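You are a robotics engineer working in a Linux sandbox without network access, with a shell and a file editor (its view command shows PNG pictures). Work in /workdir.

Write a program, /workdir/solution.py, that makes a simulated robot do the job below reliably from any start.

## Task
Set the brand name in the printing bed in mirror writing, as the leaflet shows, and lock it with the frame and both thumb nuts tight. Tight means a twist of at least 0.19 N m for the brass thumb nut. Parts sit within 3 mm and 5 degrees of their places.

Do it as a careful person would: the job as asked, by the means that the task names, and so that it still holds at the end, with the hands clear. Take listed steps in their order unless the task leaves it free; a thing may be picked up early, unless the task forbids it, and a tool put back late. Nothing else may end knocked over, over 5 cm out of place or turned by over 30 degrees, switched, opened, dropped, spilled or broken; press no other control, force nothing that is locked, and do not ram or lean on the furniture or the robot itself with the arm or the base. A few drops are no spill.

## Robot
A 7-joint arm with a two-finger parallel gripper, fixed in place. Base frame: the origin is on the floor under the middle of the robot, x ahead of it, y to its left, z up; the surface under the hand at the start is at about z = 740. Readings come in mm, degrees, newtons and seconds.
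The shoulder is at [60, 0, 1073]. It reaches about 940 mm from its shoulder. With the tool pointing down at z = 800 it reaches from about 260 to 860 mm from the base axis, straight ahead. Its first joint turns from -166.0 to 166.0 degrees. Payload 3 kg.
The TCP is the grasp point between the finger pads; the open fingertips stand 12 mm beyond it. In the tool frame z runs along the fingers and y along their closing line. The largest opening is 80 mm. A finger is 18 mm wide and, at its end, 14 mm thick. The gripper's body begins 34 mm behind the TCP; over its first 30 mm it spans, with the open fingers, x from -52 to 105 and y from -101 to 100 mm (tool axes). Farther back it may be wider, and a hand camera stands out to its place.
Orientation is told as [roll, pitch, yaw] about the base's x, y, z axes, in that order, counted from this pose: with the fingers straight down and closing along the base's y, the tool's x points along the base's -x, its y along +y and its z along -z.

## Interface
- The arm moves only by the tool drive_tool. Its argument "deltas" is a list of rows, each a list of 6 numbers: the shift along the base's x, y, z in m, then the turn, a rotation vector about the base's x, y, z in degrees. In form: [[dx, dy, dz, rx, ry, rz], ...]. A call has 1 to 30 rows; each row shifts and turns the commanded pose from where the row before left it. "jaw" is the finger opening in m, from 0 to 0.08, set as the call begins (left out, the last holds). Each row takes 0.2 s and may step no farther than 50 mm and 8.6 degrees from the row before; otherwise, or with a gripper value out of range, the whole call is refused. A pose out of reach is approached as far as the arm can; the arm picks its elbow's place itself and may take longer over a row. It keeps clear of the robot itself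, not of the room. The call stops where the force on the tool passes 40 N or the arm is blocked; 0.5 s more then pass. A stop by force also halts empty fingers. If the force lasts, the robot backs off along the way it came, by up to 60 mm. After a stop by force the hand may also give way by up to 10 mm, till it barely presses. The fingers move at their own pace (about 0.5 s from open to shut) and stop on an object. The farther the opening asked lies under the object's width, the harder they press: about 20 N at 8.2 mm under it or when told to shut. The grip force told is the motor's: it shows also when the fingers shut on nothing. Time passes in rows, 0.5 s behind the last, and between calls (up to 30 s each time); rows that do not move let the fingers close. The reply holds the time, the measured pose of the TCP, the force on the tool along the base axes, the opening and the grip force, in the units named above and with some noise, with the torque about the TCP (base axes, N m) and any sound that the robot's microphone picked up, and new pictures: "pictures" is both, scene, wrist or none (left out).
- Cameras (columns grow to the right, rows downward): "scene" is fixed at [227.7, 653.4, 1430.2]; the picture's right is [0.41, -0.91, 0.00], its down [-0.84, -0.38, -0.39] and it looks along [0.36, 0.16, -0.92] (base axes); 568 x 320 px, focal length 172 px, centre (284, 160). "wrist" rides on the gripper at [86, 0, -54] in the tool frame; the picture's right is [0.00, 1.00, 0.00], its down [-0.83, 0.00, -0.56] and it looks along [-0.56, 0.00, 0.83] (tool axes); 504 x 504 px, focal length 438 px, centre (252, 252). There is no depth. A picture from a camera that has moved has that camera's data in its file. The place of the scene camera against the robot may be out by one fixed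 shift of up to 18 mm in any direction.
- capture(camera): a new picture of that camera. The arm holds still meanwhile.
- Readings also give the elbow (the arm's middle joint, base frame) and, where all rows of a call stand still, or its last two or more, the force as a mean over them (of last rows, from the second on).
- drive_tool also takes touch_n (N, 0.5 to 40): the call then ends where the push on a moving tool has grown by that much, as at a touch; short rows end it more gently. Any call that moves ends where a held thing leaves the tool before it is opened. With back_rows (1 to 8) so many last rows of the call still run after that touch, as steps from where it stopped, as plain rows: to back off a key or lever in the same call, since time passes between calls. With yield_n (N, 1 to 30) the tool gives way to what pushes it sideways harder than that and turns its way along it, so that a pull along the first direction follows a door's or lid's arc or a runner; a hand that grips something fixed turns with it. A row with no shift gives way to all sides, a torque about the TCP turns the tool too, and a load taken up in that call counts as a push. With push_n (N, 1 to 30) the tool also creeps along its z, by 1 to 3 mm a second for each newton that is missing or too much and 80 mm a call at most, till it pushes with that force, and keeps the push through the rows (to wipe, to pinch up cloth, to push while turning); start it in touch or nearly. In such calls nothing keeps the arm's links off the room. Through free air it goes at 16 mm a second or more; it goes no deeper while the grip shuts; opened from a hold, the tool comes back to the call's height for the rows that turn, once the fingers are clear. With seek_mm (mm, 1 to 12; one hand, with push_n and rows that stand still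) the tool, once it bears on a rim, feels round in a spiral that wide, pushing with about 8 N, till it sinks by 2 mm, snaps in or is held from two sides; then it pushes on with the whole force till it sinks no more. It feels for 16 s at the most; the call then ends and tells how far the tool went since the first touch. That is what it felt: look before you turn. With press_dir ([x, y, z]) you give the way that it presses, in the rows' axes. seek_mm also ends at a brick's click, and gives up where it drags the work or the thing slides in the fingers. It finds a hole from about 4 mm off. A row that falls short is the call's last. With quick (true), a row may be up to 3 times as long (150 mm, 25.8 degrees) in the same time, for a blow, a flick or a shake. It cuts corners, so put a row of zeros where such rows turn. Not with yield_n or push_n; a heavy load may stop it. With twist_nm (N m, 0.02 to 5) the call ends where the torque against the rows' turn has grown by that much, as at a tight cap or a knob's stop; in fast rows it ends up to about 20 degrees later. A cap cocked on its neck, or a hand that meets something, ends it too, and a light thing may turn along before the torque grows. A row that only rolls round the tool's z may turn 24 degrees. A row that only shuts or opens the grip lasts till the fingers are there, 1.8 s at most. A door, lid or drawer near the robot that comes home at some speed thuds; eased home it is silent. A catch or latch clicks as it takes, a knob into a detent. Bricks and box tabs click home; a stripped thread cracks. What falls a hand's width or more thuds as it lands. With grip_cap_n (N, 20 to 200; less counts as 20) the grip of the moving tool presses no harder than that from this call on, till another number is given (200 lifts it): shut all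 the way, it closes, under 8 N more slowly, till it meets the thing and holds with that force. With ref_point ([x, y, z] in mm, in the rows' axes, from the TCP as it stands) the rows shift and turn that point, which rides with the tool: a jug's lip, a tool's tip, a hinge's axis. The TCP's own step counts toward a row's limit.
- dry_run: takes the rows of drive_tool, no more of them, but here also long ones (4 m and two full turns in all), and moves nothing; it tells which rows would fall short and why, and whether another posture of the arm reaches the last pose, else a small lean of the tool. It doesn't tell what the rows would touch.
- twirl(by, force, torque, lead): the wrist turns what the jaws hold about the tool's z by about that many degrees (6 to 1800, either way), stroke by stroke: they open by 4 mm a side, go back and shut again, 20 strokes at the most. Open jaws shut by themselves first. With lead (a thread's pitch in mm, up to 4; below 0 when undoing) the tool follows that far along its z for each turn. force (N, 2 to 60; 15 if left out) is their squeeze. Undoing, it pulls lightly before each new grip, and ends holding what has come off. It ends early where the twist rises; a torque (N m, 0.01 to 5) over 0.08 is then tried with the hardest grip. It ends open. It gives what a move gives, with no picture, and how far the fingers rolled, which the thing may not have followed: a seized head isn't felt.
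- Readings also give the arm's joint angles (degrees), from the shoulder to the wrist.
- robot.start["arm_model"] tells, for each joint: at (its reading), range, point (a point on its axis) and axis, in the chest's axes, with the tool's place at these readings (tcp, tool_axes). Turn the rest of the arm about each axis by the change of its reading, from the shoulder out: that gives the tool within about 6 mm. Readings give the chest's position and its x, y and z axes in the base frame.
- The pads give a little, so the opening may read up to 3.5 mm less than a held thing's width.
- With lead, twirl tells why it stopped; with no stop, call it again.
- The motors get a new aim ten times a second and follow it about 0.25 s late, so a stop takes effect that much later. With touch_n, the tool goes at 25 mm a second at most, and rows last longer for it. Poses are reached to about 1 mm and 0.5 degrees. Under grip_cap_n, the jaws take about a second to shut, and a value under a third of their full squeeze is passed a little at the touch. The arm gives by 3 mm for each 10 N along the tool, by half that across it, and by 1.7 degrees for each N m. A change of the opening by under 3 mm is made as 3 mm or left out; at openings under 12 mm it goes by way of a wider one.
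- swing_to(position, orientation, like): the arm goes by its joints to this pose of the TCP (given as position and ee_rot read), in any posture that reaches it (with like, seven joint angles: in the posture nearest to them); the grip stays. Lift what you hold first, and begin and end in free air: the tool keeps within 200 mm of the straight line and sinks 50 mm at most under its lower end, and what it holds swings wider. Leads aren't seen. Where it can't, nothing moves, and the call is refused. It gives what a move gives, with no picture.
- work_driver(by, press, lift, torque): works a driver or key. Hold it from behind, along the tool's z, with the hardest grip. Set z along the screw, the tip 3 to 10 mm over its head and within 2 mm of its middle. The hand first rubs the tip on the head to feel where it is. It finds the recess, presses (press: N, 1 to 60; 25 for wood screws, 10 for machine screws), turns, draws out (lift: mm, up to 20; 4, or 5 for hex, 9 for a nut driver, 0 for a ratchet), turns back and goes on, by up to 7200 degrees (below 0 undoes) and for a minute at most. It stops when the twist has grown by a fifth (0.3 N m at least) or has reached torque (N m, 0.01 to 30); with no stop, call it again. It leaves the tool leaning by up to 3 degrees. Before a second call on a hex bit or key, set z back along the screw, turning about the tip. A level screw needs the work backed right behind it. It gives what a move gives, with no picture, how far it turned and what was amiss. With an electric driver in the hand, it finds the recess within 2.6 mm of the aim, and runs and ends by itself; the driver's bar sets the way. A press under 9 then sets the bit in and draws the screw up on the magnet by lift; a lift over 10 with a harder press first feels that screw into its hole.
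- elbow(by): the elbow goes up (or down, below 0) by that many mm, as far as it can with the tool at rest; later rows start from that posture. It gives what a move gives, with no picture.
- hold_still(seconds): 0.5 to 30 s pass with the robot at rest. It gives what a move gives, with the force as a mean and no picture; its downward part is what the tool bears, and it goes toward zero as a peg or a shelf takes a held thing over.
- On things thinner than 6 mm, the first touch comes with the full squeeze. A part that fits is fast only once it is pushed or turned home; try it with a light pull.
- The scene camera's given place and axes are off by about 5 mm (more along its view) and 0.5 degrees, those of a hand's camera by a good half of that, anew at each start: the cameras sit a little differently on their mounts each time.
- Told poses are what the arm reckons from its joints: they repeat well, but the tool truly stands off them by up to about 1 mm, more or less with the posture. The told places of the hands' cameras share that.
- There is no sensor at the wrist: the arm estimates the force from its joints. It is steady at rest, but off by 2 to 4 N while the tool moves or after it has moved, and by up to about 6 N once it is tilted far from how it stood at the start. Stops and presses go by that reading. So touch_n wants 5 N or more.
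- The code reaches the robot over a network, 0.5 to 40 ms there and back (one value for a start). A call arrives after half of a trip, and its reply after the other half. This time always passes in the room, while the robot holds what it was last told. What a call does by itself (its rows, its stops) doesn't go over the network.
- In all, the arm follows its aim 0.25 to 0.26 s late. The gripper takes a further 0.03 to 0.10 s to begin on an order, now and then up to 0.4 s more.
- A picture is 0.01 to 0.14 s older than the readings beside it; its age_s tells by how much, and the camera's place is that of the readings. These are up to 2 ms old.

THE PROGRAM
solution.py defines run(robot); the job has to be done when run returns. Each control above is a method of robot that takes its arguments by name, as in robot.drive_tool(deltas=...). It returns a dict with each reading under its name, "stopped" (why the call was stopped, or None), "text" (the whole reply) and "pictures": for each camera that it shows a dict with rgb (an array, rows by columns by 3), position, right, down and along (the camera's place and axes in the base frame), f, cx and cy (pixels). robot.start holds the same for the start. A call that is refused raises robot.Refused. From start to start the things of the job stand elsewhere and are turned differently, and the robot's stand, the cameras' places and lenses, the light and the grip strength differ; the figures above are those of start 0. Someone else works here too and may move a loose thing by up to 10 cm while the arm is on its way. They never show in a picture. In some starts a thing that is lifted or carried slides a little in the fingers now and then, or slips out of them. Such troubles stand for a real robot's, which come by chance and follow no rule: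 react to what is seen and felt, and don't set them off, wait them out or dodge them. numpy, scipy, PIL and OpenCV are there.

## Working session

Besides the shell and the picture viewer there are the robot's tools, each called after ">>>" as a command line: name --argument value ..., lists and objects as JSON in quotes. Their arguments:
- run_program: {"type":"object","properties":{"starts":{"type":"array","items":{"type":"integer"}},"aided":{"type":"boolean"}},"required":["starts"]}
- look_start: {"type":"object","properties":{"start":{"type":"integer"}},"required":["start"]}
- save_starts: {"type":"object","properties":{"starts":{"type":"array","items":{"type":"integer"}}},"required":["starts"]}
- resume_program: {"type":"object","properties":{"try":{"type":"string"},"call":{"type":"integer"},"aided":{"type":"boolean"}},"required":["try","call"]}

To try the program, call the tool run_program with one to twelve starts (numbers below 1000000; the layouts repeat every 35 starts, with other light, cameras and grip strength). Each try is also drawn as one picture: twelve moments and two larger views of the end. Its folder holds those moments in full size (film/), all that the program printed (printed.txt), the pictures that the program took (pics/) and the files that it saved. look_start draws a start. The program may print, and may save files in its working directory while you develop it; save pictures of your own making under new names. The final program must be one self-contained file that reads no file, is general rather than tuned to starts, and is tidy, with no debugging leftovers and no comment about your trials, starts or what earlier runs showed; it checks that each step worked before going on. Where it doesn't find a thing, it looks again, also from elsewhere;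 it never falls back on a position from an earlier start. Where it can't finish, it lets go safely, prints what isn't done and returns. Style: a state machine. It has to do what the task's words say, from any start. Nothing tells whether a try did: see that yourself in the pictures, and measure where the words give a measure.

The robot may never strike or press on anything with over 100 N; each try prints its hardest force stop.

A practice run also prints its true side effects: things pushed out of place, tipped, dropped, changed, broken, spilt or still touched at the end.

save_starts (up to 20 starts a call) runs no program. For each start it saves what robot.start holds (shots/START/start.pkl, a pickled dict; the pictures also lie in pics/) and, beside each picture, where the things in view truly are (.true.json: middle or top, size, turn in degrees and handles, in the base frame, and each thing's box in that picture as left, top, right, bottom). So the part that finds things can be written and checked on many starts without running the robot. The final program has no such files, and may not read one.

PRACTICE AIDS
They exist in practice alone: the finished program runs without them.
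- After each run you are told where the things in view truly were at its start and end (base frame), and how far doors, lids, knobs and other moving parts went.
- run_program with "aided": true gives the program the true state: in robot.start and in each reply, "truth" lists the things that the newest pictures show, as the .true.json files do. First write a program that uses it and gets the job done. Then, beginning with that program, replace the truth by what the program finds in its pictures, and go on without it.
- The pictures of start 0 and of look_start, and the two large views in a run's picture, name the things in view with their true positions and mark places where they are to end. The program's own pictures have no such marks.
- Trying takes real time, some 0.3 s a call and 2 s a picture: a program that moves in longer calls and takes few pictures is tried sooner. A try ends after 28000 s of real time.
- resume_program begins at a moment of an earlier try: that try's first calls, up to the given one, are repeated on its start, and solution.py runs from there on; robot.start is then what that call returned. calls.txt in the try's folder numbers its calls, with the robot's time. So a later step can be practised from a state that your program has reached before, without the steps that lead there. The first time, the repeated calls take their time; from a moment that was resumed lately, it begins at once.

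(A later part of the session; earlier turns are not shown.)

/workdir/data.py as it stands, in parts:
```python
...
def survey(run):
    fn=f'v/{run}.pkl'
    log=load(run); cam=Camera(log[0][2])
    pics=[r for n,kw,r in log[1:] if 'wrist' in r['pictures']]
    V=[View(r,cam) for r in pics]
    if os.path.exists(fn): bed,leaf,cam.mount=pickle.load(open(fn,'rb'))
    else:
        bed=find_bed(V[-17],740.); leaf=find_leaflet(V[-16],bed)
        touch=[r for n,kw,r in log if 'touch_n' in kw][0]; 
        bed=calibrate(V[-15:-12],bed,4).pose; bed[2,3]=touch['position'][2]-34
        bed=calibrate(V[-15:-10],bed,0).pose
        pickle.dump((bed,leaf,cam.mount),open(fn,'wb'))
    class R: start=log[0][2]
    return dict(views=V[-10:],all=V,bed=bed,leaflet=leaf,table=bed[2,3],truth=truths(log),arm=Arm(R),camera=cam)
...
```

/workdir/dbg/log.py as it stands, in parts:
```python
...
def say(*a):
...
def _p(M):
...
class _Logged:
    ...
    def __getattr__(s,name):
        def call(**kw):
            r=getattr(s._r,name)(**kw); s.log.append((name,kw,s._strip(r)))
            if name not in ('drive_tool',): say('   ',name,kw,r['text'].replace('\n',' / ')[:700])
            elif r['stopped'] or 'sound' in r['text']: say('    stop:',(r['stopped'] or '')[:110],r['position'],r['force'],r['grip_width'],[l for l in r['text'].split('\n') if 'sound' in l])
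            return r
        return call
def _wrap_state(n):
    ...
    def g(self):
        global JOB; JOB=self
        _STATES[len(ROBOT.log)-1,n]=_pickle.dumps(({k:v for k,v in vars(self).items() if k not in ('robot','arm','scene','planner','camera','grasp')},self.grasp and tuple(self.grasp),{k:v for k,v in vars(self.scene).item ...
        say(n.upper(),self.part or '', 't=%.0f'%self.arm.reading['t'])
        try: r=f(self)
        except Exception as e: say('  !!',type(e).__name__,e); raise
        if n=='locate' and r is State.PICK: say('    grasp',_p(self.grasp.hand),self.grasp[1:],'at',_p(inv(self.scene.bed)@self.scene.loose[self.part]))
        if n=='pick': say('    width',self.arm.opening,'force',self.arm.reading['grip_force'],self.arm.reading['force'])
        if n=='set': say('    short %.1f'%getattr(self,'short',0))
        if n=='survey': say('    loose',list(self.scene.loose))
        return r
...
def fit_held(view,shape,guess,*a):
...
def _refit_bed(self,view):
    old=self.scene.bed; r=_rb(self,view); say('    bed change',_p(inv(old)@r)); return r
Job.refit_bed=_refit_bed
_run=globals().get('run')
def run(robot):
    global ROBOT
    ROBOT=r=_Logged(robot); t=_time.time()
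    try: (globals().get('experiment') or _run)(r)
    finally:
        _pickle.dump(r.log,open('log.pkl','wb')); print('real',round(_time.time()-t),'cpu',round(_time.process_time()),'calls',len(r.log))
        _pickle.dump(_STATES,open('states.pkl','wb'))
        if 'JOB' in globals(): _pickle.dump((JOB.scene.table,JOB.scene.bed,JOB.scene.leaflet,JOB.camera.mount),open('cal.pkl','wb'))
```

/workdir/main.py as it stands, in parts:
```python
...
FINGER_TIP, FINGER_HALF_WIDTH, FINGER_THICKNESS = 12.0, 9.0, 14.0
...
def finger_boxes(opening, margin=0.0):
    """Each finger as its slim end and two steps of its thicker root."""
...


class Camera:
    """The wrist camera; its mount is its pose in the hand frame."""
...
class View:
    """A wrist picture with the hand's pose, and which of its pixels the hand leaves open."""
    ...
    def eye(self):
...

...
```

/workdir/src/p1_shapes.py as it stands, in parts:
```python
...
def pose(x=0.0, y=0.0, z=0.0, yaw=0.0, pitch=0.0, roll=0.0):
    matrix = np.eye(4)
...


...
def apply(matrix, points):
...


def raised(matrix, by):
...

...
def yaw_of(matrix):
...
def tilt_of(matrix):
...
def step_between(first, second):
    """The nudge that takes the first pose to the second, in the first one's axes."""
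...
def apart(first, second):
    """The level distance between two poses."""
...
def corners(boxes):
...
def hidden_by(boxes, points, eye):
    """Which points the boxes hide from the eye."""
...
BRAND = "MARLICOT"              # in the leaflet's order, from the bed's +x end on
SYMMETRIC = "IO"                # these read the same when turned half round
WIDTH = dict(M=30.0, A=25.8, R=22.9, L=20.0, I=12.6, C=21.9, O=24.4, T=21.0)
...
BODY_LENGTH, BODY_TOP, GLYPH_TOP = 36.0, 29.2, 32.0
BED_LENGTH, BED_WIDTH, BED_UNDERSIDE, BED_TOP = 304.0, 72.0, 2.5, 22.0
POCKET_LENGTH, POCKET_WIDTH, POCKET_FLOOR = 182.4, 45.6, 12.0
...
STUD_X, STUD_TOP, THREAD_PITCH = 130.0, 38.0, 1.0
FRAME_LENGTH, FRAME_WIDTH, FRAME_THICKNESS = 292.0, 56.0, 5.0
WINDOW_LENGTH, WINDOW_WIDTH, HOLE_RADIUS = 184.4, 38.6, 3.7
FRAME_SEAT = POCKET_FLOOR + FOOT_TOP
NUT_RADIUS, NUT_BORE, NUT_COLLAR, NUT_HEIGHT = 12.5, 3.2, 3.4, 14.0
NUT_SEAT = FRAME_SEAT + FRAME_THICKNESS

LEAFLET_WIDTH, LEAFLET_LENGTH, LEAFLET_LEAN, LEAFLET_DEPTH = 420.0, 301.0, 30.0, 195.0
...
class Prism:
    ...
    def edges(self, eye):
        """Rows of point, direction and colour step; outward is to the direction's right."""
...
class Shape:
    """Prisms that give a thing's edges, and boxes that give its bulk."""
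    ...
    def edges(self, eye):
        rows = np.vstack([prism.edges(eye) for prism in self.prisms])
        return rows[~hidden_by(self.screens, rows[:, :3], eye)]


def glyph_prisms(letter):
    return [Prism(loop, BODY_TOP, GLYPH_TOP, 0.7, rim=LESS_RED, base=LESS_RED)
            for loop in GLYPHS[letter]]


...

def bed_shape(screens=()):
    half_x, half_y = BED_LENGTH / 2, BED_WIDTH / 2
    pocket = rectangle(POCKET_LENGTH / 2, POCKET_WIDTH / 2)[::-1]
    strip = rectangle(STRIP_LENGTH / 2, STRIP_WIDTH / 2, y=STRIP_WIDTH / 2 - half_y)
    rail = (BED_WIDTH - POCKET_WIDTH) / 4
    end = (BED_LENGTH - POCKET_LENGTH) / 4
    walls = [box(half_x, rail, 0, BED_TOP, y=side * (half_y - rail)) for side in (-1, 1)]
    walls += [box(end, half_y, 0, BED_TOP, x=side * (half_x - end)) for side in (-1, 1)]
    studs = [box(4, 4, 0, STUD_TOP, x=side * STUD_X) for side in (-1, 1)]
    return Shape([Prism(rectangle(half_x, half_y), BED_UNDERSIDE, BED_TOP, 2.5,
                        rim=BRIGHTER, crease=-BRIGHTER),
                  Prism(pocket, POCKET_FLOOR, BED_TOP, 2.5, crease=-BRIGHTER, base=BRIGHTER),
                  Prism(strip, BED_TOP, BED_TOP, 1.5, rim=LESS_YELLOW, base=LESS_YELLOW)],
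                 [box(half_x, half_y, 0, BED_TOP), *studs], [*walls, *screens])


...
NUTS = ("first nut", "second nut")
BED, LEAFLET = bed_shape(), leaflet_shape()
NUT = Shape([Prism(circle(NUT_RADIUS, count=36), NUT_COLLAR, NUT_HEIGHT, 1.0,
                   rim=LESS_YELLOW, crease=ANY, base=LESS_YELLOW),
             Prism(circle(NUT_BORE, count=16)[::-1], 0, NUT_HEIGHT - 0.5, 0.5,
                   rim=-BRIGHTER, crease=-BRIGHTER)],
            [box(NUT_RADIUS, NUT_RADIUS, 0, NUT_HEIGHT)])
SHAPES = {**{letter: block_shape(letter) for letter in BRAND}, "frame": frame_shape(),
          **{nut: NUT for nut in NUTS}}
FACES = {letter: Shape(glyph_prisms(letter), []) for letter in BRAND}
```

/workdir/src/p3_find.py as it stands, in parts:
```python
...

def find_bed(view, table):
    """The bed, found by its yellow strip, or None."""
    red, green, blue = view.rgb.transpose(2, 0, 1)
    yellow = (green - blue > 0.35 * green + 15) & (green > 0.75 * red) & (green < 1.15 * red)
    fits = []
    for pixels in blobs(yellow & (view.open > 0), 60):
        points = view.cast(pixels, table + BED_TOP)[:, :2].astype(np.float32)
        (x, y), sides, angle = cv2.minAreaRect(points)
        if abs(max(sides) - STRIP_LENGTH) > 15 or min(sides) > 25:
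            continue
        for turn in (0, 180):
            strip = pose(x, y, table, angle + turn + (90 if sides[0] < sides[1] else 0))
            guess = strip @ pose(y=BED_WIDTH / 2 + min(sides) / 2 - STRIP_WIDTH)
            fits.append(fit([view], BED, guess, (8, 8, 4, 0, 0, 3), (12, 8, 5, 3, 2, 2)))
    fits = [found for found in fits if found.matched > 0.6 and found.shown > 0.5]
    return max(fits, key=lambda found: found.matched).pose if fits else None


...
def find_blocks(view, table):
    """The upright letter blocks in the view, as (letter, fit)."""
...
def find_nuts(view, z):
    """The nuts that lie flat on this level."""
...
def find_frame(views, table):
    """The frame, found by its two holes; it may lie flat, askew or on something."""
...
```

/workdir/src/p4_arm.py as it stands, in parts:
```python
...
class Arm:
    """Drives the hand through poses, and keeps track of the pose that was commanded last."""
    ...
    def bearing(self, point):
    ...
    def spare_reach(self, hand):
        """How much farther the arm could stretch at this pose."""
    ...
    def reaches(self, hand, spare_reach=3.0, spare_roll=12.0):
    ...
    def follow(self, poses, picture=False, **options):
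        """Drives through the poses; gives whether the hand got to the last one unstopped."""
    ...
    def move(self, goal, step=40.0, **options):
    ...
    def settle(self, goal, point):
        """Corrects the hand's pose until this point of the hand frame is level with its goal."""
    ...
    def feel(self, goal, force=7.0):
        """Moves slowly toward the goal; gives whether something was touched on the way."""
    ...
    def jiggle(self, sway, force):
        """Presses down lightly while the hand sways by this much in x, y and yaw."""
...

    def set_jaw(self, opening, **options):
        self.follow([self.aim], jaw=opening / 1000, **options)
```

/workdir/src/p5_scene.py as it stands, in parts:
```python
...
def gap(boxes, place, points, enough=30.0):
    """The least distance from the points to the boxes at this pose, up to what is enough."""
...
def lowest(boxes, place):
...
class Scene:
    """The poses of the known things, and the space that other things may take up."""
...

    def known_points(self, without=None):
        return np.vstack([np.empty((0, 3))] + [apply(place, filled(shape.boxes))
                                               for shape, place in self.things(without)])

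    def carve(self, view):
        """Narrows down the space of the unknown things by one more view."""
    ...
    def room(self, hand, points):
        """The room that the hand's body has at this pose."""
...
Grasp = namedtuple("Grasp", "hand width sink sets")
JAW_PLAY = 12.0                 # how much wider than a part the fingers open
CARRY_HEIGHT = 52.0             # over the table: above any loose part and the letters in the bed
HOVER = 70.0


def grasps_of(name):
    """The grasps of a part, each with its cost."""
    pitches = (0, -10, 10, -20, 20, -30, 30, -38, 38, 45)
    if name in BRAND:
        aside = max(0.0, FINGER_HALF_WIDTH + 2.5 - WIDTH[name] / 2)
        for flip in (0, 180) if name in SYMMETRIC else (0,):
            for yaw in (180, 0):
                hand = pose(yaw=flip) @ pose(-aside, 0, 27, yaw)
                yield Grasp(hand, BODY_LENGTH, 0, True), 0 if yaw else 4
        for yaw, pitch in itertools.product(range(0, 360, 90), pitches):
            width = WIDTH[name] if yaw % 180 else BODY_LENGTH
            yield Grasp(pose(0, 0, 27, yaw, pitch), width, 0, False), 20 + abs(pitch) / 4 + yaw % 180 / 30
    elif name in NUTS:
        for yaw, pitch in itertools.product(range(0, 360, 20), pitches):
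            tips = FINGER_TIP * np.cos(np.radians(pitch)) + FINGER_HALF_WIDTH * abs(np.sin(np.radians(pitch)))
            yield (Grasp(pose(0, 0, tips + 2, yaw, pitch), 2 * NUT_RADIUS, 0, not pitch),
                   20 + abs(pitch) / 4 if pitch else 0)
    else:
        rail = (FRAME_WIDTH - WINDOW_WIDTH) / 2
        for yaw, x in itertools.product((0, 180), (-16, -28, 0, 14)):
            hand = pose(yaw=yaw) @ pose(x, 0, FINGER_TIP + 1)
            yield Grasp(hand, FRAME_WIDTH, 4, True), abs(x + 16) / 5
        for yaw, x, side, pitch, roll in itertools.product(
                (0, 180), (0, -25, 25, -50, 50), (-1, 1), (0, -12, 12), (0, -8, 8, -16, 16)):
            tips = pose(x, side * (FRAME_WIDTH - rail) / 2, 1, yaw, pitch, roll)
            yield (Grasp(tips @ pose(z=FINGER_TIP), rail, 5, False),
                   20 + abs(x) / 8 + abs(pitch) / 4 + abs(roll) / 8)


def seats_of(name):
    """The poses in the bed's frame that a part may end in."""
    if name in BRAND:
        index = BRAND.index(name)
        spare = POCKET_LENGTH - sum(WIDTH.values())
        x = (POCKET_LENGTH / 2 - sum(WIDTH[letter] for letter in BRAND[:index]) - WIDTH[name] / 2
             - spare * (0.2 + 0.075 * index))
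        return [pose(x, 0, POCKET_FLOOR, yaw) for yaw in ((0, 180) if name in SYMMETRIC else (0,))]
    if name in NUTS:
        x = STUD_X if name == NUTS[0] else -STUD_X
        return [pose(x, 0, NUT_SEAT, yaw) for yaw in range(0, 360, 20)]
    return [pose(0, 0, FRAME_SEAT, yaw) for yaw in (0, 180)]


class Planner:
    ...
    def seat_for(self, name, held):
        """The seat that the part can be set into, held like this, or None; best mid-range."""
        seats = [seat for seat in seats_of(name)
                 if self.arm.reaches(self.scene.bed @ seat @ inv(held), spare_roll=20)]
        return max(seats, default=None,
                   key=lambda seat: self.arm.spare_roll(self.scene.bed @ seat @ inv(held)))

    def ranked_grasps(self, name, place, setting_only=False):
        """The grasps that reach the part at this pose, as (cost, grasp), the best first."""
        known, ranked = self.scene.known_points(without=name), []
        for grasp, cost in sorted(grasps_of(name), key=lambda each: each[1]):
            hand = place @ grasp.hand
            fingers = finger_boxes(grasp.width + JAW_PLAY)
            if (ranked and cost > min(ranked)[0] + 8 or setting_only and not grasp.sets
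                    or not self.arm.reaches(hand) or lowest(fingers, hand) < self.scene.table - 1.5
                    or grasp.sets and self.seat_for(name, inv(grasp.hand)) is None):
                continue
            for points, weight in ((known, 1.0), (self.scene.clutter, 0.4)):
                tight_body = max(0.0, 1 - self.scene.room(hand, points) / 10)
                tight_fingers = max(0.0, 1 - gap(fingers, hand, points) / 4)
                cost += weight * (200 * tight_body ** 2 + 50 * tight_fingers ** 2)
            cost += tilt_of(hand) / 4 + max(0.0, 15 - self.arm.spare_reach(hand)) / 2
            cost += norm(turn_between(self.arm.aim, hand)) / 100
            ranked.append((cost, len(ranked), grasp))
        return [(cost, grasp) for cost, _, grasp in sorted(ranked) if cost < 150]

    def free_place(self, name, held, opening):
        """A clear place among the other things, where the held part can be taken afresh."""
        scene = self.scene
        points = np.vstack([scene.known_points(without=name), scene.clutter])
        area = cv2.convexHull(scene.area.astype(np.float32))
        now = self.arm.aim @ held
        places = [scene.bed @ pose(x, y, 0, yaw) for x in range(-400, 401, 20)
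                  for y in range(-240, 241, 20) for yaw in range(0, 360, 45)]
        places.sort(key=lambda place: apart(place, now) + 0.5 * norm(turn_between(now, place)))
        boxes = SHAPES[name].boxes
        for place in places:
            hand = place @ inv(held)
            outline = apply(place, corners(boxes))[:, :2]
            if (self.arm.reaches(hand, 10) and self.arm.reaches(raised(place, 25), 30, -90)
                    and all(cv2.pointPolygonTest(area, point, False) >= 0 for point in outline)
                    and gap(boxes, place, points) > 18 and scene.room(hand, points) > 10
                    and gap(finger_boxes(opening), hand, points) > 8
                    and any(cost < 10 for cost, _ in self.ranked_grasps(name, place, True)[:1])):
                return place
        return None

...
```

View /workdir/v/a.png

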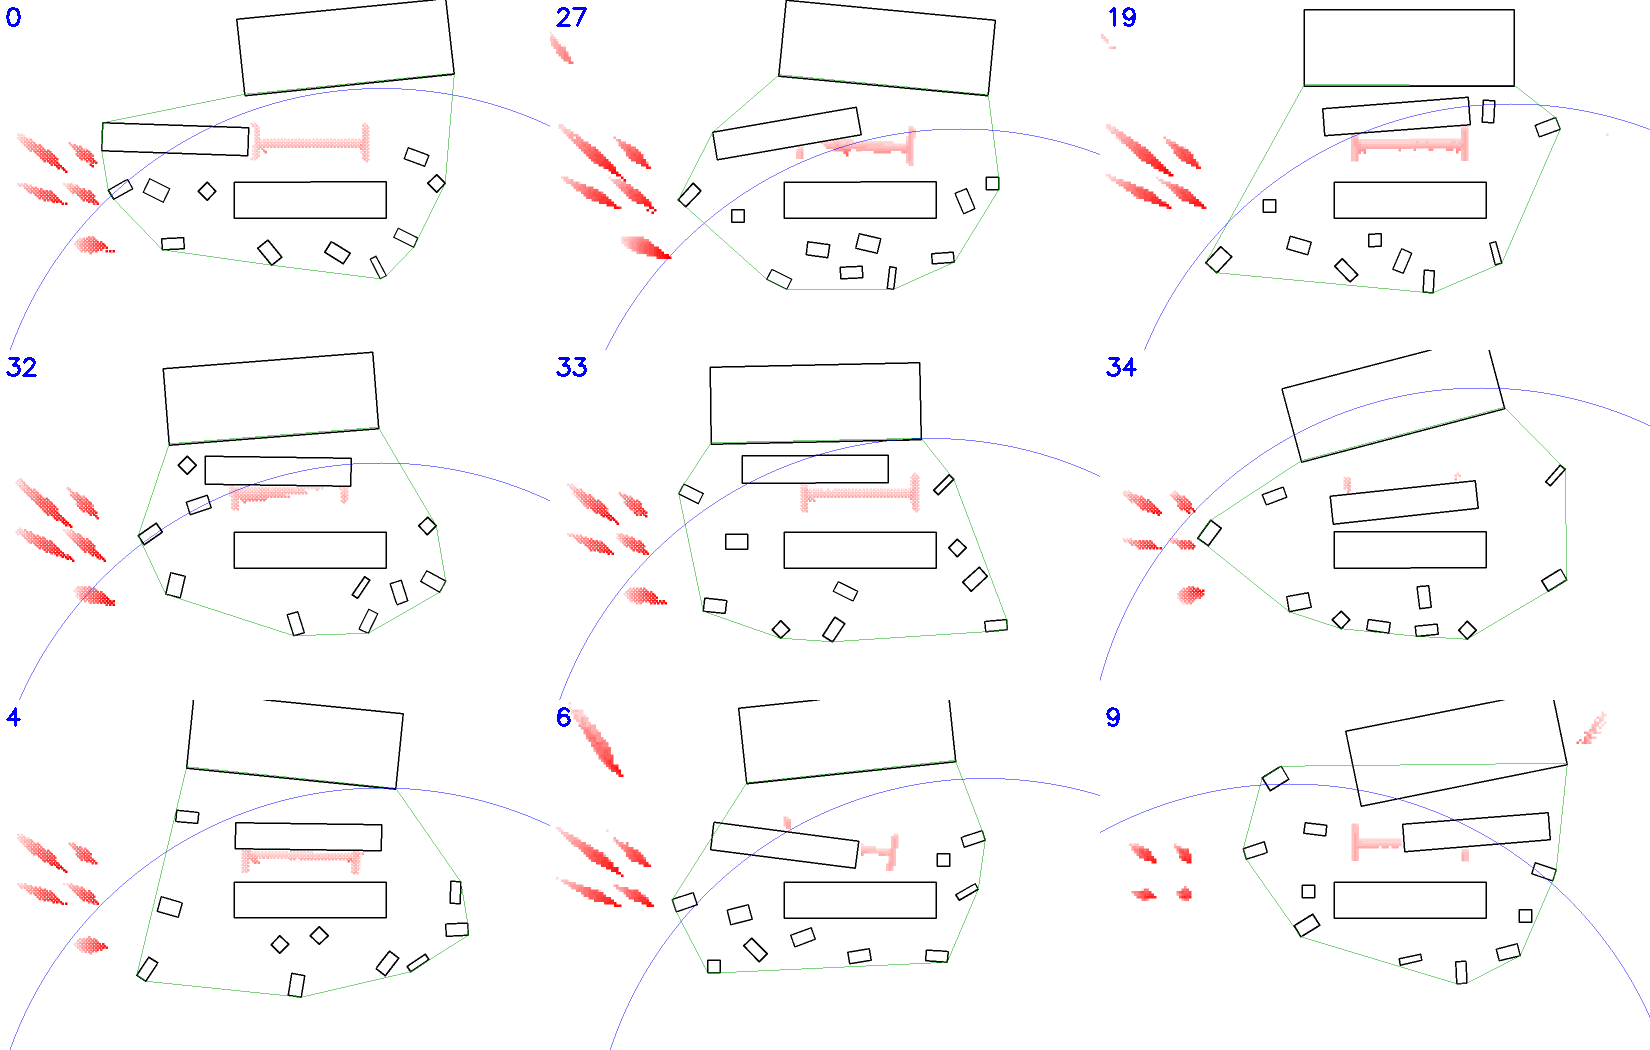

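```bash
cd /workdir; cp -r src src_v1; python3 - <<'E'
s=open('src/p1_shapes.py').read()
s=s.replace('''        return rows[~hidden_by(self.screens, rows[:, :3], eye)]

''','''        return rows[~hidden_by(self.screens, rows[:, :3], eye)]

    def behind(self, screens):
        """The same shape with further boxes that may hide its edges."""
        return Shape(self.prisms, self.boxes, [*self.screens, *screens])

''')
s=s.replace("def bed_shape(screens=()):","def bed_shape():").replace("*studs], [*walls, *screens])","*studs], walls)")
s=s.replace("NUT_SEAT = FRAME_SEAT + FRAME_THICKNESS","NUT_SEAT = FRAME_SEAT + FRAME_THICKNESS\nNUT_START = STUD_TOP - 5.2      # a nut slips this far down its stud before the thread takes")
open('src/p1_shapes.py','w').write(s)

s=open('src/p3_find.py').read()
s=s.replace('def find_bed(view, table):','def find_bed(view, table, shape):').replace("fit([view], BED, guess,","fit([view], shape, guess,").replace("found.matched > 0.6 and found.shown > 0.5]","found.matched > 0.6 and found.shown > 0.5]")
open('src/p3_find.py','w').write(s)

s=open('src/p4_arm.py').read()
s=s.replace('''    def set_jaw(self, opening, **options):
        self.follow([self.aim], jaw=opening / 1000, **options)
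''','''    def set_jaw(self, opening, **options):
        self.follow([self.aim], jaw=opening / 1000, **options)

    def twirl(self, **options):
        """Turns what the fingers hold, stroke by stroke; gives whether that came to a stop."""
        self.reading = self.robot.twirl(**options)
        self.aim = self.hand
        return bool(self.reading["stopped"])

    def twist(self, start, step=3.0, count=8):
        """The mean torque against the hand as it turns clockwise from this pose in steps."""
        torques = []
        for turn in step * np.arange(1, count + 1):
            self.follow([start @ pose(yaw=-turn)])
            torques.append(self.reading["moment"][2])
        return np.mean(torques[1:])
''')
open('src/p4_arm.py','w').write(s)

s=open('src/p5_scene.py').read()
s=s.replace('''    def known_points(self, without=None):''','''    def among_seated(self, shape, place=np.eye(4), without=None):
        """The shape, at this pose in the bed's frame, with the seated parts hiding some of it."""
        return shape.behind([np.sort(apply(inv(place) @ seat, part), axis=0)
                             for name, seat in self.seated.items() if name != without
                             for part in SHAPES[name].boxes])

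    def known_points(self, without=None):''')
a=s.index("def grasps_of(name):"); b=s.index("def seats_of(name):")
s=s[:a]+'''def grasps_of(name):
    """The grasps of a part, each with its cost."""
    def tips_at(z, pitch):
        """The TCP's height that puts the lowest corner of the pitched fingers at z."""
        return z - lowest(finger_boxes(0), pose(pitch=pitch))

    pitches = (0, -10, 10, -20, 20, -30, 30, -38, 38, 45)
    if name in BRAND:
        aside = max(0.0, FINGER_HALF_WIDTH + 2.5 - WIDTH[name] / 2)
        for flip, yaw in itertools.product((0, 180) if name in SYMMETRIC else (0,), (180, 0)):
            hand = pose(yaw=flip) @ pose(-aside, 0, 27, yaw)
            yield Grasp(hand, BODY_LENGTH, 0, True), 0 if yaw else 4
        for yaw, pitch, z in itertools.product(range(0, 360, 90), pitches, (27, 32)):
            width, cost = (WIDTH[name], 23) if yaw % 180 else (BODY_LENGTH, 20)
            yield Grasp(pose(0, 0, z, yaw, pitch), width, 0, False), cost + abs(pitch) / 4 + z - 27
    elif name in NUTS:
        for yaw, pitch in itertools.product(range(0, 360, 20), pitches):
            hand = pose(0, 0, tips_at(2, pitch), yaw, pitch)
            yield Grasp(hand, 2 * NUT_RADIUS, 0, not pitch), 20 + abs(pitch) / 4 if pitch else 0
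    else:
        for yaw, x in itertools.product((0, 180), (-16, -28, 0, 14)):
            hand = pose(yaw=yaw) @ pose(x, 0, tips_at(1, 0))
            yield Grasp(hand, FRAME_WIDTH, 4, True), abs(x + 16) / 5
        plate = (FRAME_LENGTH - WINDOW_LENGTH) / 2
        for yaw, side, pitch in itertools.product((90, 270), (-1, 1), (*pitches, -45)):
            tips = pose(side * (FRAME_LENGTH - plate) / 2, 0, 1, yaw, pitch)
            hand = tips @ pose(z=FINGER_TIP + FINGER_HALF_WIDTH * abs(np.tan(np.radians(pitch))))
            yield Grasp(hand, plate, 7, False), 20 + abs(pitch) / 4


'''+s[b:]
s=s.replace('''        """The seat that the part can be set into, held like this, or None; best mid-range."""
''','''        """The seat that the part can be set into, held like this, or None; best mid-range."""
        if name in NUTS and (norm(held[:2, 3]) > 2.0 or tilt_of(held) > 3.0):
            return None
''')
s=s.replace('''            cost += tilt_of(hand) / 4 + max(0.0, 15 - self.arm.spare_reach(hand)) / 2
''','''            cost += tilt_of(hand) / 4 + max(0.0, 15 - self.arm.spare_reach(hand)) / 2
''')
s=s.replace("for yaw in range(0, 360, 45)]","for yaw in range(0, 360, 30)]")
s=s.replace("outline = apply(place, corners(boxes))[:, :2]","outline = apply(place, np.clip(corners(boxes), -50, 50))[:, :2]")
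s=s.replace("gap(boxes, place, points) > 18","gap(boxes, place, points) > 15")
open('src/p5_scene.py','w').write(s)
E
cat > src/p6_job.py <<'E'
# ---------------------------------------------------------------------------------------------
# The job
# ---------------------------------------------------------------------------------------------

TABLE_HEIGHT = 740.0            # roughly; it is felt once the bed is found
FULL_OPENING = 80.0
TIGHT, TIGHTEN_TO = 0.19, 0.32  # N m
STEPS = (*BRAND, "frame", *NUTS)
TRIES_PER_STEP = 16


class State(enum.Enum):
    FIND_BED = enum.auto()
    FIND_LEAFLET = enum.auto()
    CALIBRATE = enum.auto()
    SURVEY = enum.auto()
    CHOOSE = enum.auto()
    LOCATE = enum.auto()
    PICK = enum.auto()
    SHIFT = enum.auto()
    SET = enum.auto()
    TIGHTEN = enum.auto()
    INSPECT = enum.auto()
    RECOVER = enum.auto()
    GIVE_UP = enum.auto()
    WITHDRAW = enum.auto()
    DONE = enum.auto()


class Setback(Exception):
    """A step didn't go as planned; it may be tried again."""


class Job:
    """The state machine. Each state is the method of its name, which gives the next state."""

    def __init__(self, robot):
        self.robot = robot
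        self.arm = Arm(robot)
        self.camera = Camera(robot.start)
        self.scene = Scene(TABLE_HEIGHT)
        self.planner = Planner(self.arm, self.scene)
        self.calibrated = False
        self.part = None            # the name of the part being worked on
        self.grasp = None
        self.held = None            # its pose in the hand frame, while it is held
        self.tries = Counter()
        self.tight = set()
        self.trouble = None

    def run(self, state=State.FIND_BED):
        while state is not State.DONE:
            try:
                state = getattr(self, state.name.lower())()
            except (Setback, self.robot.Refused) as setback:
                self.trouble = str(setback)
                state = State.DONE if state in (State.GIVE_UP, State.WITHDRAW) else State.RECOVER

    def open_steps(self):
        return [name for name in STEPS
                if name not in self.scene.seated or name in NUTS and name not in self.tight]

    # Moving and looking

    def view(self):
        held = None if self.held is None else apply(self.held, corners(SHAPES[self.part].boxes))
        return View(self.arm.reading, self.camera, held)

    def travel(self, goal, **options):
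        load = [] if self.held is None else [(SHAPES[self.part], self.held)]
        way = self.planner.way(goal, self.arm.opening, load)
        if way is None:
            raise Setback("there is no clear way for the hand")
        if not self.arm.follow(way, **options):
            raise Setback("the arm was stopped on its way")

    def look_at(self, target, distance, yaws, pitches=(20, 10, 0, -10, -20, -30)):
        """A view of the target from the first of these attitudes that has room, or None."""
        points = np.vstack([self.scene.known_points(), self.scene.clutter])
        for pitch, yaw in itertools.product(pitches, yaws):
            hand = pose(yaw=yaw, pitch=pitch)
            hand[:3, 3] = target - apply(hand @ self.camera.mount, [0, -0.05 * distance, distance])
            if (self.arm.reaches(hand, 10, 20) and self.scene.room(hand, points) > 25
                    and gap(finger_boxes(FULL_OPENING), hand, points) > 25
                    and norm(hand[:2, 3] - self.arm.shoulder[:2]) > 240):
                self.travel(hand, picture=True, jaw=FULL_OPENING / 1000)
                return self.view()
        return None

    def observe(self, views):
        """Notes the loose parts that the views show; gives their names."""
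        scene, fits = self.scene, {}
        blocks = [found for view in views for found in find_blocks(view, scene.table)]
        for letter, found in sorted(blocks, key=lambda each: each[1].matched):
            if letter not in scene.seated and found.matched > 0.65:
                fits[letter] = found.pose
        nuts = [found for view in views for found in find_nuts(view, scene.table)]
        for found in sorted(nuts, key=lambda each: -each.matched):
            free = [nut for nut in NUTS if nut not in scene.seated and nut not in fits]
            taken = [fits.get(nut) for nut in NUTS if nut in fits]
            taken += [scene.bed @ scene.seated[nut] for nut in NUTS if nut in scene.seated]
            if free and all(apart(found.pose, other) > 20 for other in taken):
                fits[min(free, key=lambda nut: apart(scene.loose[nut], found.pose)
                         if nut in scene.loose else 20)] = found.pose
        if "frame" not in scene.seated and (self.part == "frame" or "frame" not in scene.loose):
            found = None
            if "frame" in scene.loose:
                found = fit(views, SHAPES["frame"], scene.loose["frame"], (3, 3, 3, 3, 1, 1))
            if found is None or found.matched < 0.6:
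                found = find_frame(views, scene.table)
            if found is not None and found.matched > 0.6 and found.shown > 0.4:
                fits["frame"] = found.pose
        scene.loose.update(fits)
        for view in views:
            scene.carve(view)
        return set(fits)

    def refit_bed(self, view):
        """The bed's pose as it is seen from close by, where the arm's own errors cancel."""
        scene = self.scene
        found = fit([view], scene.among_seated(BED), scene.bed, (1.5, 1.5, 0.1, 0, 0, 0.2))
        if found.matched < 0.4 and found.shown > 0.1:
            raise Setback("the bed isn't where it was")
        return found.pose

    def refit_held(self, view):
        """Sees how the part lies in the fingers, where it may have slid or swung."""
        shape, spread = SHAPES[self.part], (3, 0.5, 3, 1, 5, 1)
        found = fit_held(view, shape, self.held, spread)
        if found.matched < 0.5:
            guesses = [pose(x, 0, z, 0, pitch) @ self.held for x, z, pitch
                       in itertools.product((-5, 0, 5), (0, -5, -10), (-20, -10, 0, 10, 20))]
            found = max((fit_held(view, shape, guess, spread) for guess in guesses),
                        key=lambda each: each.matched)
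        if found.matched < 0.4:
            raise Setback(f"the part '{self.part}' isn't seen in the hand")
        self.held = found.pose

    def seen_seated(self, view, name):
        """The part's pose in the bed's frame if the view shows it in its seat, else None."""
        scene, seat = self.scene, self.scene.seated[name]
        if name in NUTS:
            fits = [fit([view], NUT, scene.bed @ pose(*seat[:2, 3], z), (0.3, 0.3, 2, 0, 0, 0))
                    for z in (NUT_SEAT, NUT_START)]
            found, within = max(fits, key=lambda each: each.matched), (1.5, 1.5, 8.0, 1, 1, 360)
        else:
            shape = FACES.get(name) or scene.among_seated(SHAPES[name], seat, without=name)
            found = fit([view], shape, scene.bed @ seat, (2, 2, 0.1, 0, 0, 2))
            within = (2.2, 2.0, 1.0, 1, 1, 4.0)
        place = inv(scene.bed) @ found.pose
        if found.matched > 0.55 and any((abs(step_between(seat, place)) < within).all()
                                        for seat in seats_of(name)):
            return place
        return None

    def holds(self):
        return -5.0 < self.arm.opening - self.grasp.width < 2.5

    def let_go(self):
        """Opens the fingers and draws them out."""
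        self.held = None
        self.arm.set_jaw(min(FULL_OPENING, self.grasp.width + JAW_PLAY))
        self.arm.feel(self.arm.aim @ pose(z=12), 10.0)
        self.arm.move(self.arm.aim @ pose(z=HOVER - 12), step=20.0)

    # States

    def find_bed(self):
        """Looks round from high up, to both sides of where the hand is."""
        arm, scene = self.arm, self.scene
        arm.move(raised(arm.aim, max(0.0, scene.table + 350 - arm.aim[2, 3])))
        first = arm.bearing(arm.aim[:3, 3])
        for radius, turn in itertools.product((560, 720, 420), (0, 35, -35, 70, -70)):
            target = arm.shoulder * [1, 1, 0] + apply(pose(yaw=first + turn), [radius, 0, scene.table])
            view = self.look_at(target, 470, [first + turn], (10, 0, -10))
            bed = view and find_bed(view, scene.table, scene.among_seated(BED))
            if bed is not None:
                scene.bed = bed
                return State.INSPECT if self.calibrated else State.FIND_LEAFLET
        raise Setback("the printing bed wasn't found")

    def find_leaflet(self):
        """Finds the leaflet that stands behind the bed, so as to keep clear of it."""
        scene = self.scene
        for distance, x in itertools.product((520, 430), (0, 120, -120)):
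            view = self.look_at(apply(scene.bed, [x, 260, 80]), distance, [yaw_of(scene.bed) + 90],
                                (-10, -20))
            scene.leaflet = view and find_leaflet(view, scene.bed)
            if scene.leaflet is not None:
                break
        return State.CALIBRATE

    def calibrate(self):
        """Finds the camera's mount from views of the bed, and feels the bed's height."""
        scene, arm = self.scene, self.arm
        views = [self.look_at(apply(scene.bed, [0, 0, BED_TOP]), 330, [yaw_of(scene.bed) + turn],
                              (10, 0, -10)) for turn in (20, 100, 180)]
        views = [view for view in views if view]
        found = calibrate(views, scene.bed, 4.0) if views else None
        if found is None or found.matched < 0.5:
            raise Setback("the views of the bed don't agree")
        scene.bed = found.pose
        on_top = scene.bed @ pose(POCKET_LENGTH / 2 + 16, 0, BED_TOP + FINGER_TIP, 180)
        self.travel(raised(on_top, 45), jaw=0.0)
        if arm.feel(raised(on_top, 10)) or not arm.feel(raised(on_top, -10), 5.0):
            raise Setback("the bed's top wasn't felt where it was seen")
        scene.table = scene.bed[2, 3] = arm.hand[2, 3] - FINGER_TIP - BED_TOP
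        for x in (60, -100):
            self.travel(scene.bed @ pose(x, 0, 100, 180))
            arm.set_jaw(FULL_OPENING, picture=True)
            views.append(self.view())
        found = calibrate(views, scene.bed, 0.0)
        if found.matched < 0.5:
            raise Setback("the views of the bed don't agree")
        scene.bed, self.calibrated = found.pose, True
        return State.SURVEY

    def survey(self):
        """Looks over the table round the bed, along two rows and from two sides."""
        views = []
        for y, xs, turn in ((110, range(300, -501, -160), 155), (-70, range(-500, 301, 160), 0)):
            for x in xs:
                target = apply(self.scene.bed, [x, y, 15])
                views.append(self.look_at(target, 400, [self.arm.bearing(target) + turn]))
        self.observe([view for view in views if view])
        return State.CHOOSE

    def choose(self):
        """Takes up the first step that isn't done."""
        if not self.open_steps():
            return State.WITHDRAW
        self.part = self.open_steps()[0]
        self.tries[self.part] += 1
        blocked = self.part in BRAND and "frame" in self.scene.seated
        if blocked or self.tries[self.part] > TRIES_PER_STEP:
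            return State.GIVE_UP
        return State.TIGHTEN if self.part in self.scene.seated else State.LOCATE

    def locate(self):
        """Looks at the part, from further sides where it isn't seen or is hard to get at."""
        name, scene, ranked = self.part, self.scene, []
        self.trouble = f"the part '{name}' wasn't found"
        if name not in scene.loose:
            self.tries[name] += 3
            return State.SURVEY
        seen = False
        for turn in (0, 155, 80, -70):
            target = scene.loose[name][:3, 3] + [0, 0, 15]
            view = self.look_at(target, 380 if name == "frame" or turn and not seen else 280,
                                [self.arm.bearing(target) + turn], (10, 20, 0, -10, -20))
            seen |= view is not None and name in self.observe([view])
            ranked = self.planner.ranked_grasps(name, scene.loose[name]) if seen else []
            if ranked and ranked[0][0] < 30:
                break
        if not seen:
            del scene.loose[name]
            return State.SURVEY
        if not ranked:
            raise Setback(f"the part '{name}' can't be reached")
        self.grasp = ranked[0][1]
        return State.PICK

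    def pick(self):
        name, scene, arm, grasp = self.part, self.scene, self.arm, self.grasp
        place = scene.loose[name]
        self.travel(place @ grasp.hand @ pose(z=HOVER), picture=True,
                    jaw=(grasp.width + JAW_PLAY) / 1000)
        spread = {"frame": (2, 2, 1, 1, 0.3, 0.5), **dict.fromkeys(NUTS, (2, 2, 0.1, 0, 0, 0))}
        found = fit([self.view()], SHAPES[name], place, spread.get(name, (2, 2, 0.1, 0, 0, 2)))
        if found.matched < 0.5:
            raise Setback(f"the part '{name}' isn't where it was")
        scene.loose[name] = found.pose
        hand = found.pose @ grasp.hand
        arm.move(hand @ pose(z=HOVER - 10))
        arm.feel(hand @ pose(z=-grasp.sink), 7.0)
        if step_between(hand, arm.hand)[2] > 2.5:
            raise Setback(f"the hand met something over the part '{name}'")
        arm.set_jaw(0.0)
        if not self.holds():
            raise Setback(f"the part '{name}' wasn't gripped")
        x, _, z, _, pitch, _ = step_between(arm.hand, hand)
        self.held = pose(x, 0, z, 0, pitch) @ inv(grasp.hand)
        del scene.loose[name]
        rise = scene.table + CARRY_HEIGHT + 5 - lowest(SHAPES[name].boxes, found.pose)
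        if not arm.move(raised(arm.aim, max(rise, 20.0)), step=15.0, picture=True):
            raise Setback(f"the part '{name}' wasn't lifted")
        self.refit_held(self.view())
        return State.SET if grasp.sets else State.SHIFT

    def shift(self):
        """Puts the part down where it can be taken with a grasp that sets it."""
        name, arm = self.part, self.arm
        place = self.planner.free_place(name, self.held, self.grasp.width + JAW_PLAY)
        if place is None:
            raise Setback(f"there is no free place for the part '{name}'")
        self.travel(raised(place, CARRY_HEIGHT + 5) @ inv(self.held), picture=True)
        self.refit_held(self.view())
        arm.move(raised(place, CARRY_HEIGHT) @ inv(self.held))
        arm.feel(raised(place, -6) @ inv(self.held), 7.0)
        if not self.holds() or lowest(SHAPES[name].boxes, arm.hand @ self.held) > place[2, 3] + 6:
            raise Setback(f"the part '{name}' wasn't put down")
        self.scene.loose[name] = place
        self.let_go()
        return State.CHOOSE

    def set(self):
        """Lowers the part into its seat by feel, swaying it where it catches."""
        name, scene, arm = self.part, self.scene, self.arm
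        seat = self.planner.seat_for(name, self.held)
        if seat is None:
            return State.SHIFT
        mouth, home, sway = ENTRIES[name]
        aside = pose(x=-3.0) if name in BRAND[1:] else pose()
        self.travel(raised(scene.bed @ aside @ seat, CARRY_HEIGHT + 2 - seat[2, 3]) @ inv(self.held),
                    picture=True)
        view = self.view()
        self.refit_held(view)
        if self.planner.seat_for(name, self.held) is None:
            return State.SHIFT
        bed = scene.bed if name == "frame" else self.refit_bed(view)
        hand = bed @ seat @ inv(self.held)
        clearance = mouth + 2 - seat[2, 3]
        arm.feel(raised(bed @ aside @ seat, clearance) @ inv(self.held))
        arm.settle(raised(hand, clearance), self.held[:3, 3])
        for attempt in range(4):
            if attempt:
                arm.jiggle(sway, 6.0)
            arm.feel(raised(arm.aim, hand[2, 3] - 3 - arm.aim[2, 3]))
            short = (arm.hand @ self.held)[2, 3] - scene.table - home
            if short < 1.8 or not self.holds():
                break
        if short >= 1.8 or name in NUTS and short < -3.0 or not self.holds():
            raise Setback(f"the part '{name}' didn't go into its seat")
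        scene.seated[name] = seat
        if name in NUTS:
            return State.TIGHTEN
        self.let_go()
        return State.INSPECT

    def tighten(self):
        """Runs the nut down its stud, and measures the twist that it then stands."""
        name, scene, arm = self.part, self.scene, self.arm
        held = pose(z=-FINGER_TIP - 4)
        grip = scene.bed @ self.planner.seat_for(name, held) @ inv(held)
        self.grasp = Grasp(inv(held), 2 * NUT_RADIUS, 0, True)
        if self.held is None:
            self.travel(raised(grip, HOVER), jaw=(self.grasp.width + JAW_PLAY) / 1000)
            if arm.feel(grip):
                raise Setback(f"the hand met something over the {name}")
        self.held = None
        for _ in range(6):
            if arm.twirl(by=1800, torque=TIGHTEN_TO, lead=THREAD_PITCH):
                break
            arm.move(raised(arm.aim, grip[2, 3] - arm.aim[2, 3]))
        arm.set_jaw(self.grasp.width + JAW_PLAY)
        arm.move(grip)
        idle = arm.twist(grip)
        arm.move(grip)
        arm.set_jaw(0.0)
        if self.holds() and arm.twist(grip) - idle >= TIGHT:
            self.tight.add(name)
        self.trouble = f"the {name} didn't get tight"
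        self.let_go()
        return State.INSPECT

    def inspect(self):
        """Looks at the bed and at all that has been set; what is amiss is an open step again."""
        scene, amiss = self.scene, list(self.scene.seated)
        for turn, pitch in ((90, 5), (110, 15), (70, -5)):
            view = self.look_at(apply(scene.bed, [0, 0, BED_TOP]), 330, [yaw_of(scene.bed) + turn],
                                (pitch, -10, -20))
            if view is None:
                continue
            bed = fit([view], scene.among_seated(BED), scene.bed, (2, 2, 0.1, 0, 0, 1))
            if bed.matched < 0.5:
                return State.FIND_BED
            scene.bed = bed.pose
            for name in list(amiss):
                place = self.seen_seated(view, name)
                if place is not None:
                    amiss.remove(name)
                    if name in NUTS and place[2, 3] > NUT_SEAT + 1.5:
                        self.tight.discard(name)
            if not amiss:
                break
        for name in amiss:
            self.trouble = f"the part '{name}' isn't in its seat"
            scene.loose[name] = scene.bed @ scene.seated.pop(name)
            self.tight.discard(name)
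        return State.CHOOSE

    def recover(self):
        """Gets the hand clear after a setback, and sees what it still holds."""
        name, scene, arm = self.part, self.scene, self.arm
        self.tries[name] += 1
        if self.tries[name] > TRIES_PER_STEP:
            return State.GIVE_UP
        arm.follow([arm.aim] * 2)
        if self.held is not None and not self.holds():
            place = arm.hand @ self.held
            scene.loose[name], self.held = pose(*place[:2, 3], scene.table, yaw_of(place)), None
        if self.held is None:
            arm.set_jaw(min(FULL_OPENING, arm.opening + JAW_PLAY))
            arm.feel(arm.aim @ pose(z=max(0.0, scene.table + 90 - arm.aim[2, 3])), 15.0)
            return State.INSPECT if self.calibrated else State.FIND_BED
        rise = scene.table + CARRY_HEIGHT + 5 - lowest(SHAPES[name].boxes, arm.hand @ self.held)
        arm.feel(raised(arm.aim, max(0.0, rise)), 15.0)
        return State.SET if self.grasp.sets and self.tries[name] % 3 == 2 else State.SHIFT

    def give_up(self):
        """Sets down what is held, and tells what isn't done."""
        print(f"Not done: {', '.join(self.open_steps())}. Last trouble: {self.trouble}.")
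        if self.held is not None:
            drop = lowest(SHAPES[self.part].boxes, self.arm.hand @ self.held) - self.scene.table
            self.arm.feel(raised(self.arm.aim, -drop - 5))
            self.let_go()
        return State.WITHDRAW

    def withdraw(self):
        self.arm.move(raised(self.arm.aim, max(0.0, self.scene.table + 220 - self.arm.aim[2, 3])))
        return State.DONE


def run(robot):
    Job(robot).run()
E
python3 - <<'E'
s=open('/workdir/src/p5_scene.py').read()
s=s.replace('''HOVER = 70.0
''','''HOVER = 70.0

# For each part: the height in the bed's frame where it may first catch, the height where the
# hand can let go of it, and how far it is swayed in x, y and yaw to get it down.
ENTRIES = {**dict.fromkeys(BRAND, (BED_TOP, POCKET_FLOOR, (0.3, 1.2, 1.0))),
           "frame": (POCKET_FLOOR + GLYPH_TOP, FRAME_SEAT + 4, (1.0, 1.2, 0.6)),
           **dict.fromkeys(NUTS, (STUD_TOP + 1, NUT_START, (1.5, 1.5, 0.0)))}
''')
open('/workdir/src/p5_scene.py','w').write(s)
s=open('/workdir/data.py').read().replace("find_bed(V[-17],740.)","find_bed(V[-17],740.,BED)"); open('/workdir/data.py','w').write(s)
s=open('/workdir/dbg/log.py').read()
s=s.replace("        if n=='set': say('    short %.1f'%getattr(self,'short',0))\n","        if n=='set' and self.part in self.scene.seated: pass\n")
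s=s.replace("if name not in ('drive_tool',): say('   ',name,kw,r['text'].replace('\\n',' / ')[:700])","if name not in ('drive_tool',): say('   ',name,r['position'],r['grip_width'],{k:v for k,v in r.items() if k in ('fingers rolled','stopped','heard')})")
s=s.replace("""elif r['stopped'] or 'sound' in r['text']: say('    stop:',(r['stopped'] or '')[:110],r['position'],r['force'],r['grip_width'],[l for l in r['text'].split('\\n') if 'sound' in l])""","""elif r['stopped'] or r.get('heard'): say('    stop:',('touch' if 'as much as was asked' in (r['stopped'] or '') else (r['stopped'] or '')[:110]),r['position'],r['force'],r['grip_width'],r.get('heard') or '')""")
s=s.replace("_run=globals()",'''_ss=Job.seen_seated
def _seen(self,view,name):
    r=_ss(self,view,name); f=_LF[0]
    if r is None or name==self.part: say('    seated',name,'NO' if r is None else 'ok',_p(inv(self.scene.bed@self.scene.seated[name])@f.pose),'m%.2f'%f.matched)
    return r
Job.seen_seated=_seen
_LF=[None]; _fit=fit
def fit(*a,**k):
    r=_LF[0]=_fit(*a,**k); return r
_tw0=Arm.twist
def _twist(self,*a):
    r=_tw0(self,*a); say('    twist %.2f'%r,[x[2]['moment'][2] for x in ROBOT.log[-8:]],self.reading['grip_force']); return r
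Arm.twist=_twist
_jg=Arm.jiggle
def _jig(self,*a):
    say('    jiggle'); return _jg(self,*a)
Arm.jiggle=_jig
_run=globals()''')
s=s.replace("say('    bed change',_p(inv(old)@r))","say('    bed change',_p(inv(old)@r),'m%.2f s%.2f'%_LF[0][1:])")
s=s.replace("""        if n=='survey'""","""        if n=='calibrate': say('    table %.1f'%self.scene.table,'mount',_p(inv(self.camera.told_mount)@self.camera.mount),'leaflet',self.scene.leaflet is not None)
        if n=='survey'""")
s=s.replace("    finally:\n","    except Exception: say(_tb.format_exc()); raise\n    finally:\n")
open('/workdir/dbg/log.py','w').write(s)
E
./build.sh; python3 t_plan.py
```

```text
start0 1s T:46 shift w21 xy0,0 rpy-0,45,90 -> 100mm 1deg 0.6s
start27 2s T:36 shift w36 xy0,0 rpy0,30,0 -> 135mm -47deg 0.6s | frame:110 shift w54 xy-119,5 rpy0,20,90 -> 233mm -10deg 0.9s
start18 1s C:28 shift w22 xy0,0 rpy0,-10,90 -> 37mm -10deg 0.5s
start19 3s R:23 shift w23 xy0,0 rpy0,0,-90 -> 37mm 2deg 0.5s | C:21 shift w36 xy0,0 rpy0,0,0 -> 5mm -37deg 0.6s | frame:26 shift w54 xy119,-5 rpy0,-20,90 -> 297mm -4deg 1.7s
start21 1s T:21 shift w36 xy0,0 rpy0,0,0 -> 12mm -6deg 0.5s
start25 1s T:43 shift w21 xy0,0 rpy0,38,-90 -> 29mm -15deg 0.5s
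start26 2s R:21 shift w36 xy0,0 rpy0,0,0 -> 2mm -37deg 0.5s | I:23 shift w13 xy0,0 rpy0,0,-90 -> 43mm 0deg 0.7s | frame:21 shift w54 xy119,0 rpy0,0,90 -> 112mm -53deg 0.7s
start30 1s frame:25 shift w54 xy119,2 rpy-0,10,90 -> 19mm 1deg 0.5s
start32 3s T:30 shift w21 xy0,0 rpy0,0,90 -> 41mm -5deg 0.5s | frame:21 shift w54 xy119,0 rpy0,0,90 -> 224mm -59deg 1.5s | first nut:43 shift w25 xy0,0 rpy0,38,-100 -> 112mm -75deg 0.6s
start33 3s A:24 shift w26 xy0,0 rpy0,0,-90 -> 15mm 6deg 0.5s | R:20 shift w36 xy0,0 rpy0,0,0 -> 8mm -26deg 0.5s | C:33 shift w22 xy0,0 rpy0,-20,-90 -> 65mm -4deg 0.5s | frame:25 shift w54 xy119,-2 rpy0,-10,90 -> 198mm -60deg 1.3s | second nut:25 SET w25 xy0,0 rpy0,0,0
start34 0s A:101 SET w36 xy0,0 rpy0,0,180
start4 5s A:21 shift w36 xy0,0 rpy0,0,0 -> 13mm 40deg 0.6s | R:20 shift w36 xy0,0 rpy0,0,0 -> 8mm 38deg 0.6s | C:31 shift w36 xy0,0 rpy0,-20,180 -> 66mm 5deg 0.6s | frame:28 shift w54 xy-119,-5 rpy0,-20,90 -> 197mm 31deg 1.7s | second nut:25 shift w25 xy0,0 rpy-0,-10,40 -> 9mm -15deg 0.7s
start6 1s A:43 shift w26 xy0,0 rpy0,38,90 -> 71mm 11deg 0.6s | frame:35 shift w54 xy-119,-2 rpy0,10,-90 -> 42mm 37deg 0.6s
start9 3s M:26 shift w36 xy0,0 rpy0,-10,180 -> 44mm -1deg 0.6s | R:10 SET w36 xy-0,0 rpy0,0,0 | frame:25 shift w54 xy-119,-2 rpy0,-10,90 -> 320mm 25deg 2.4s
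```

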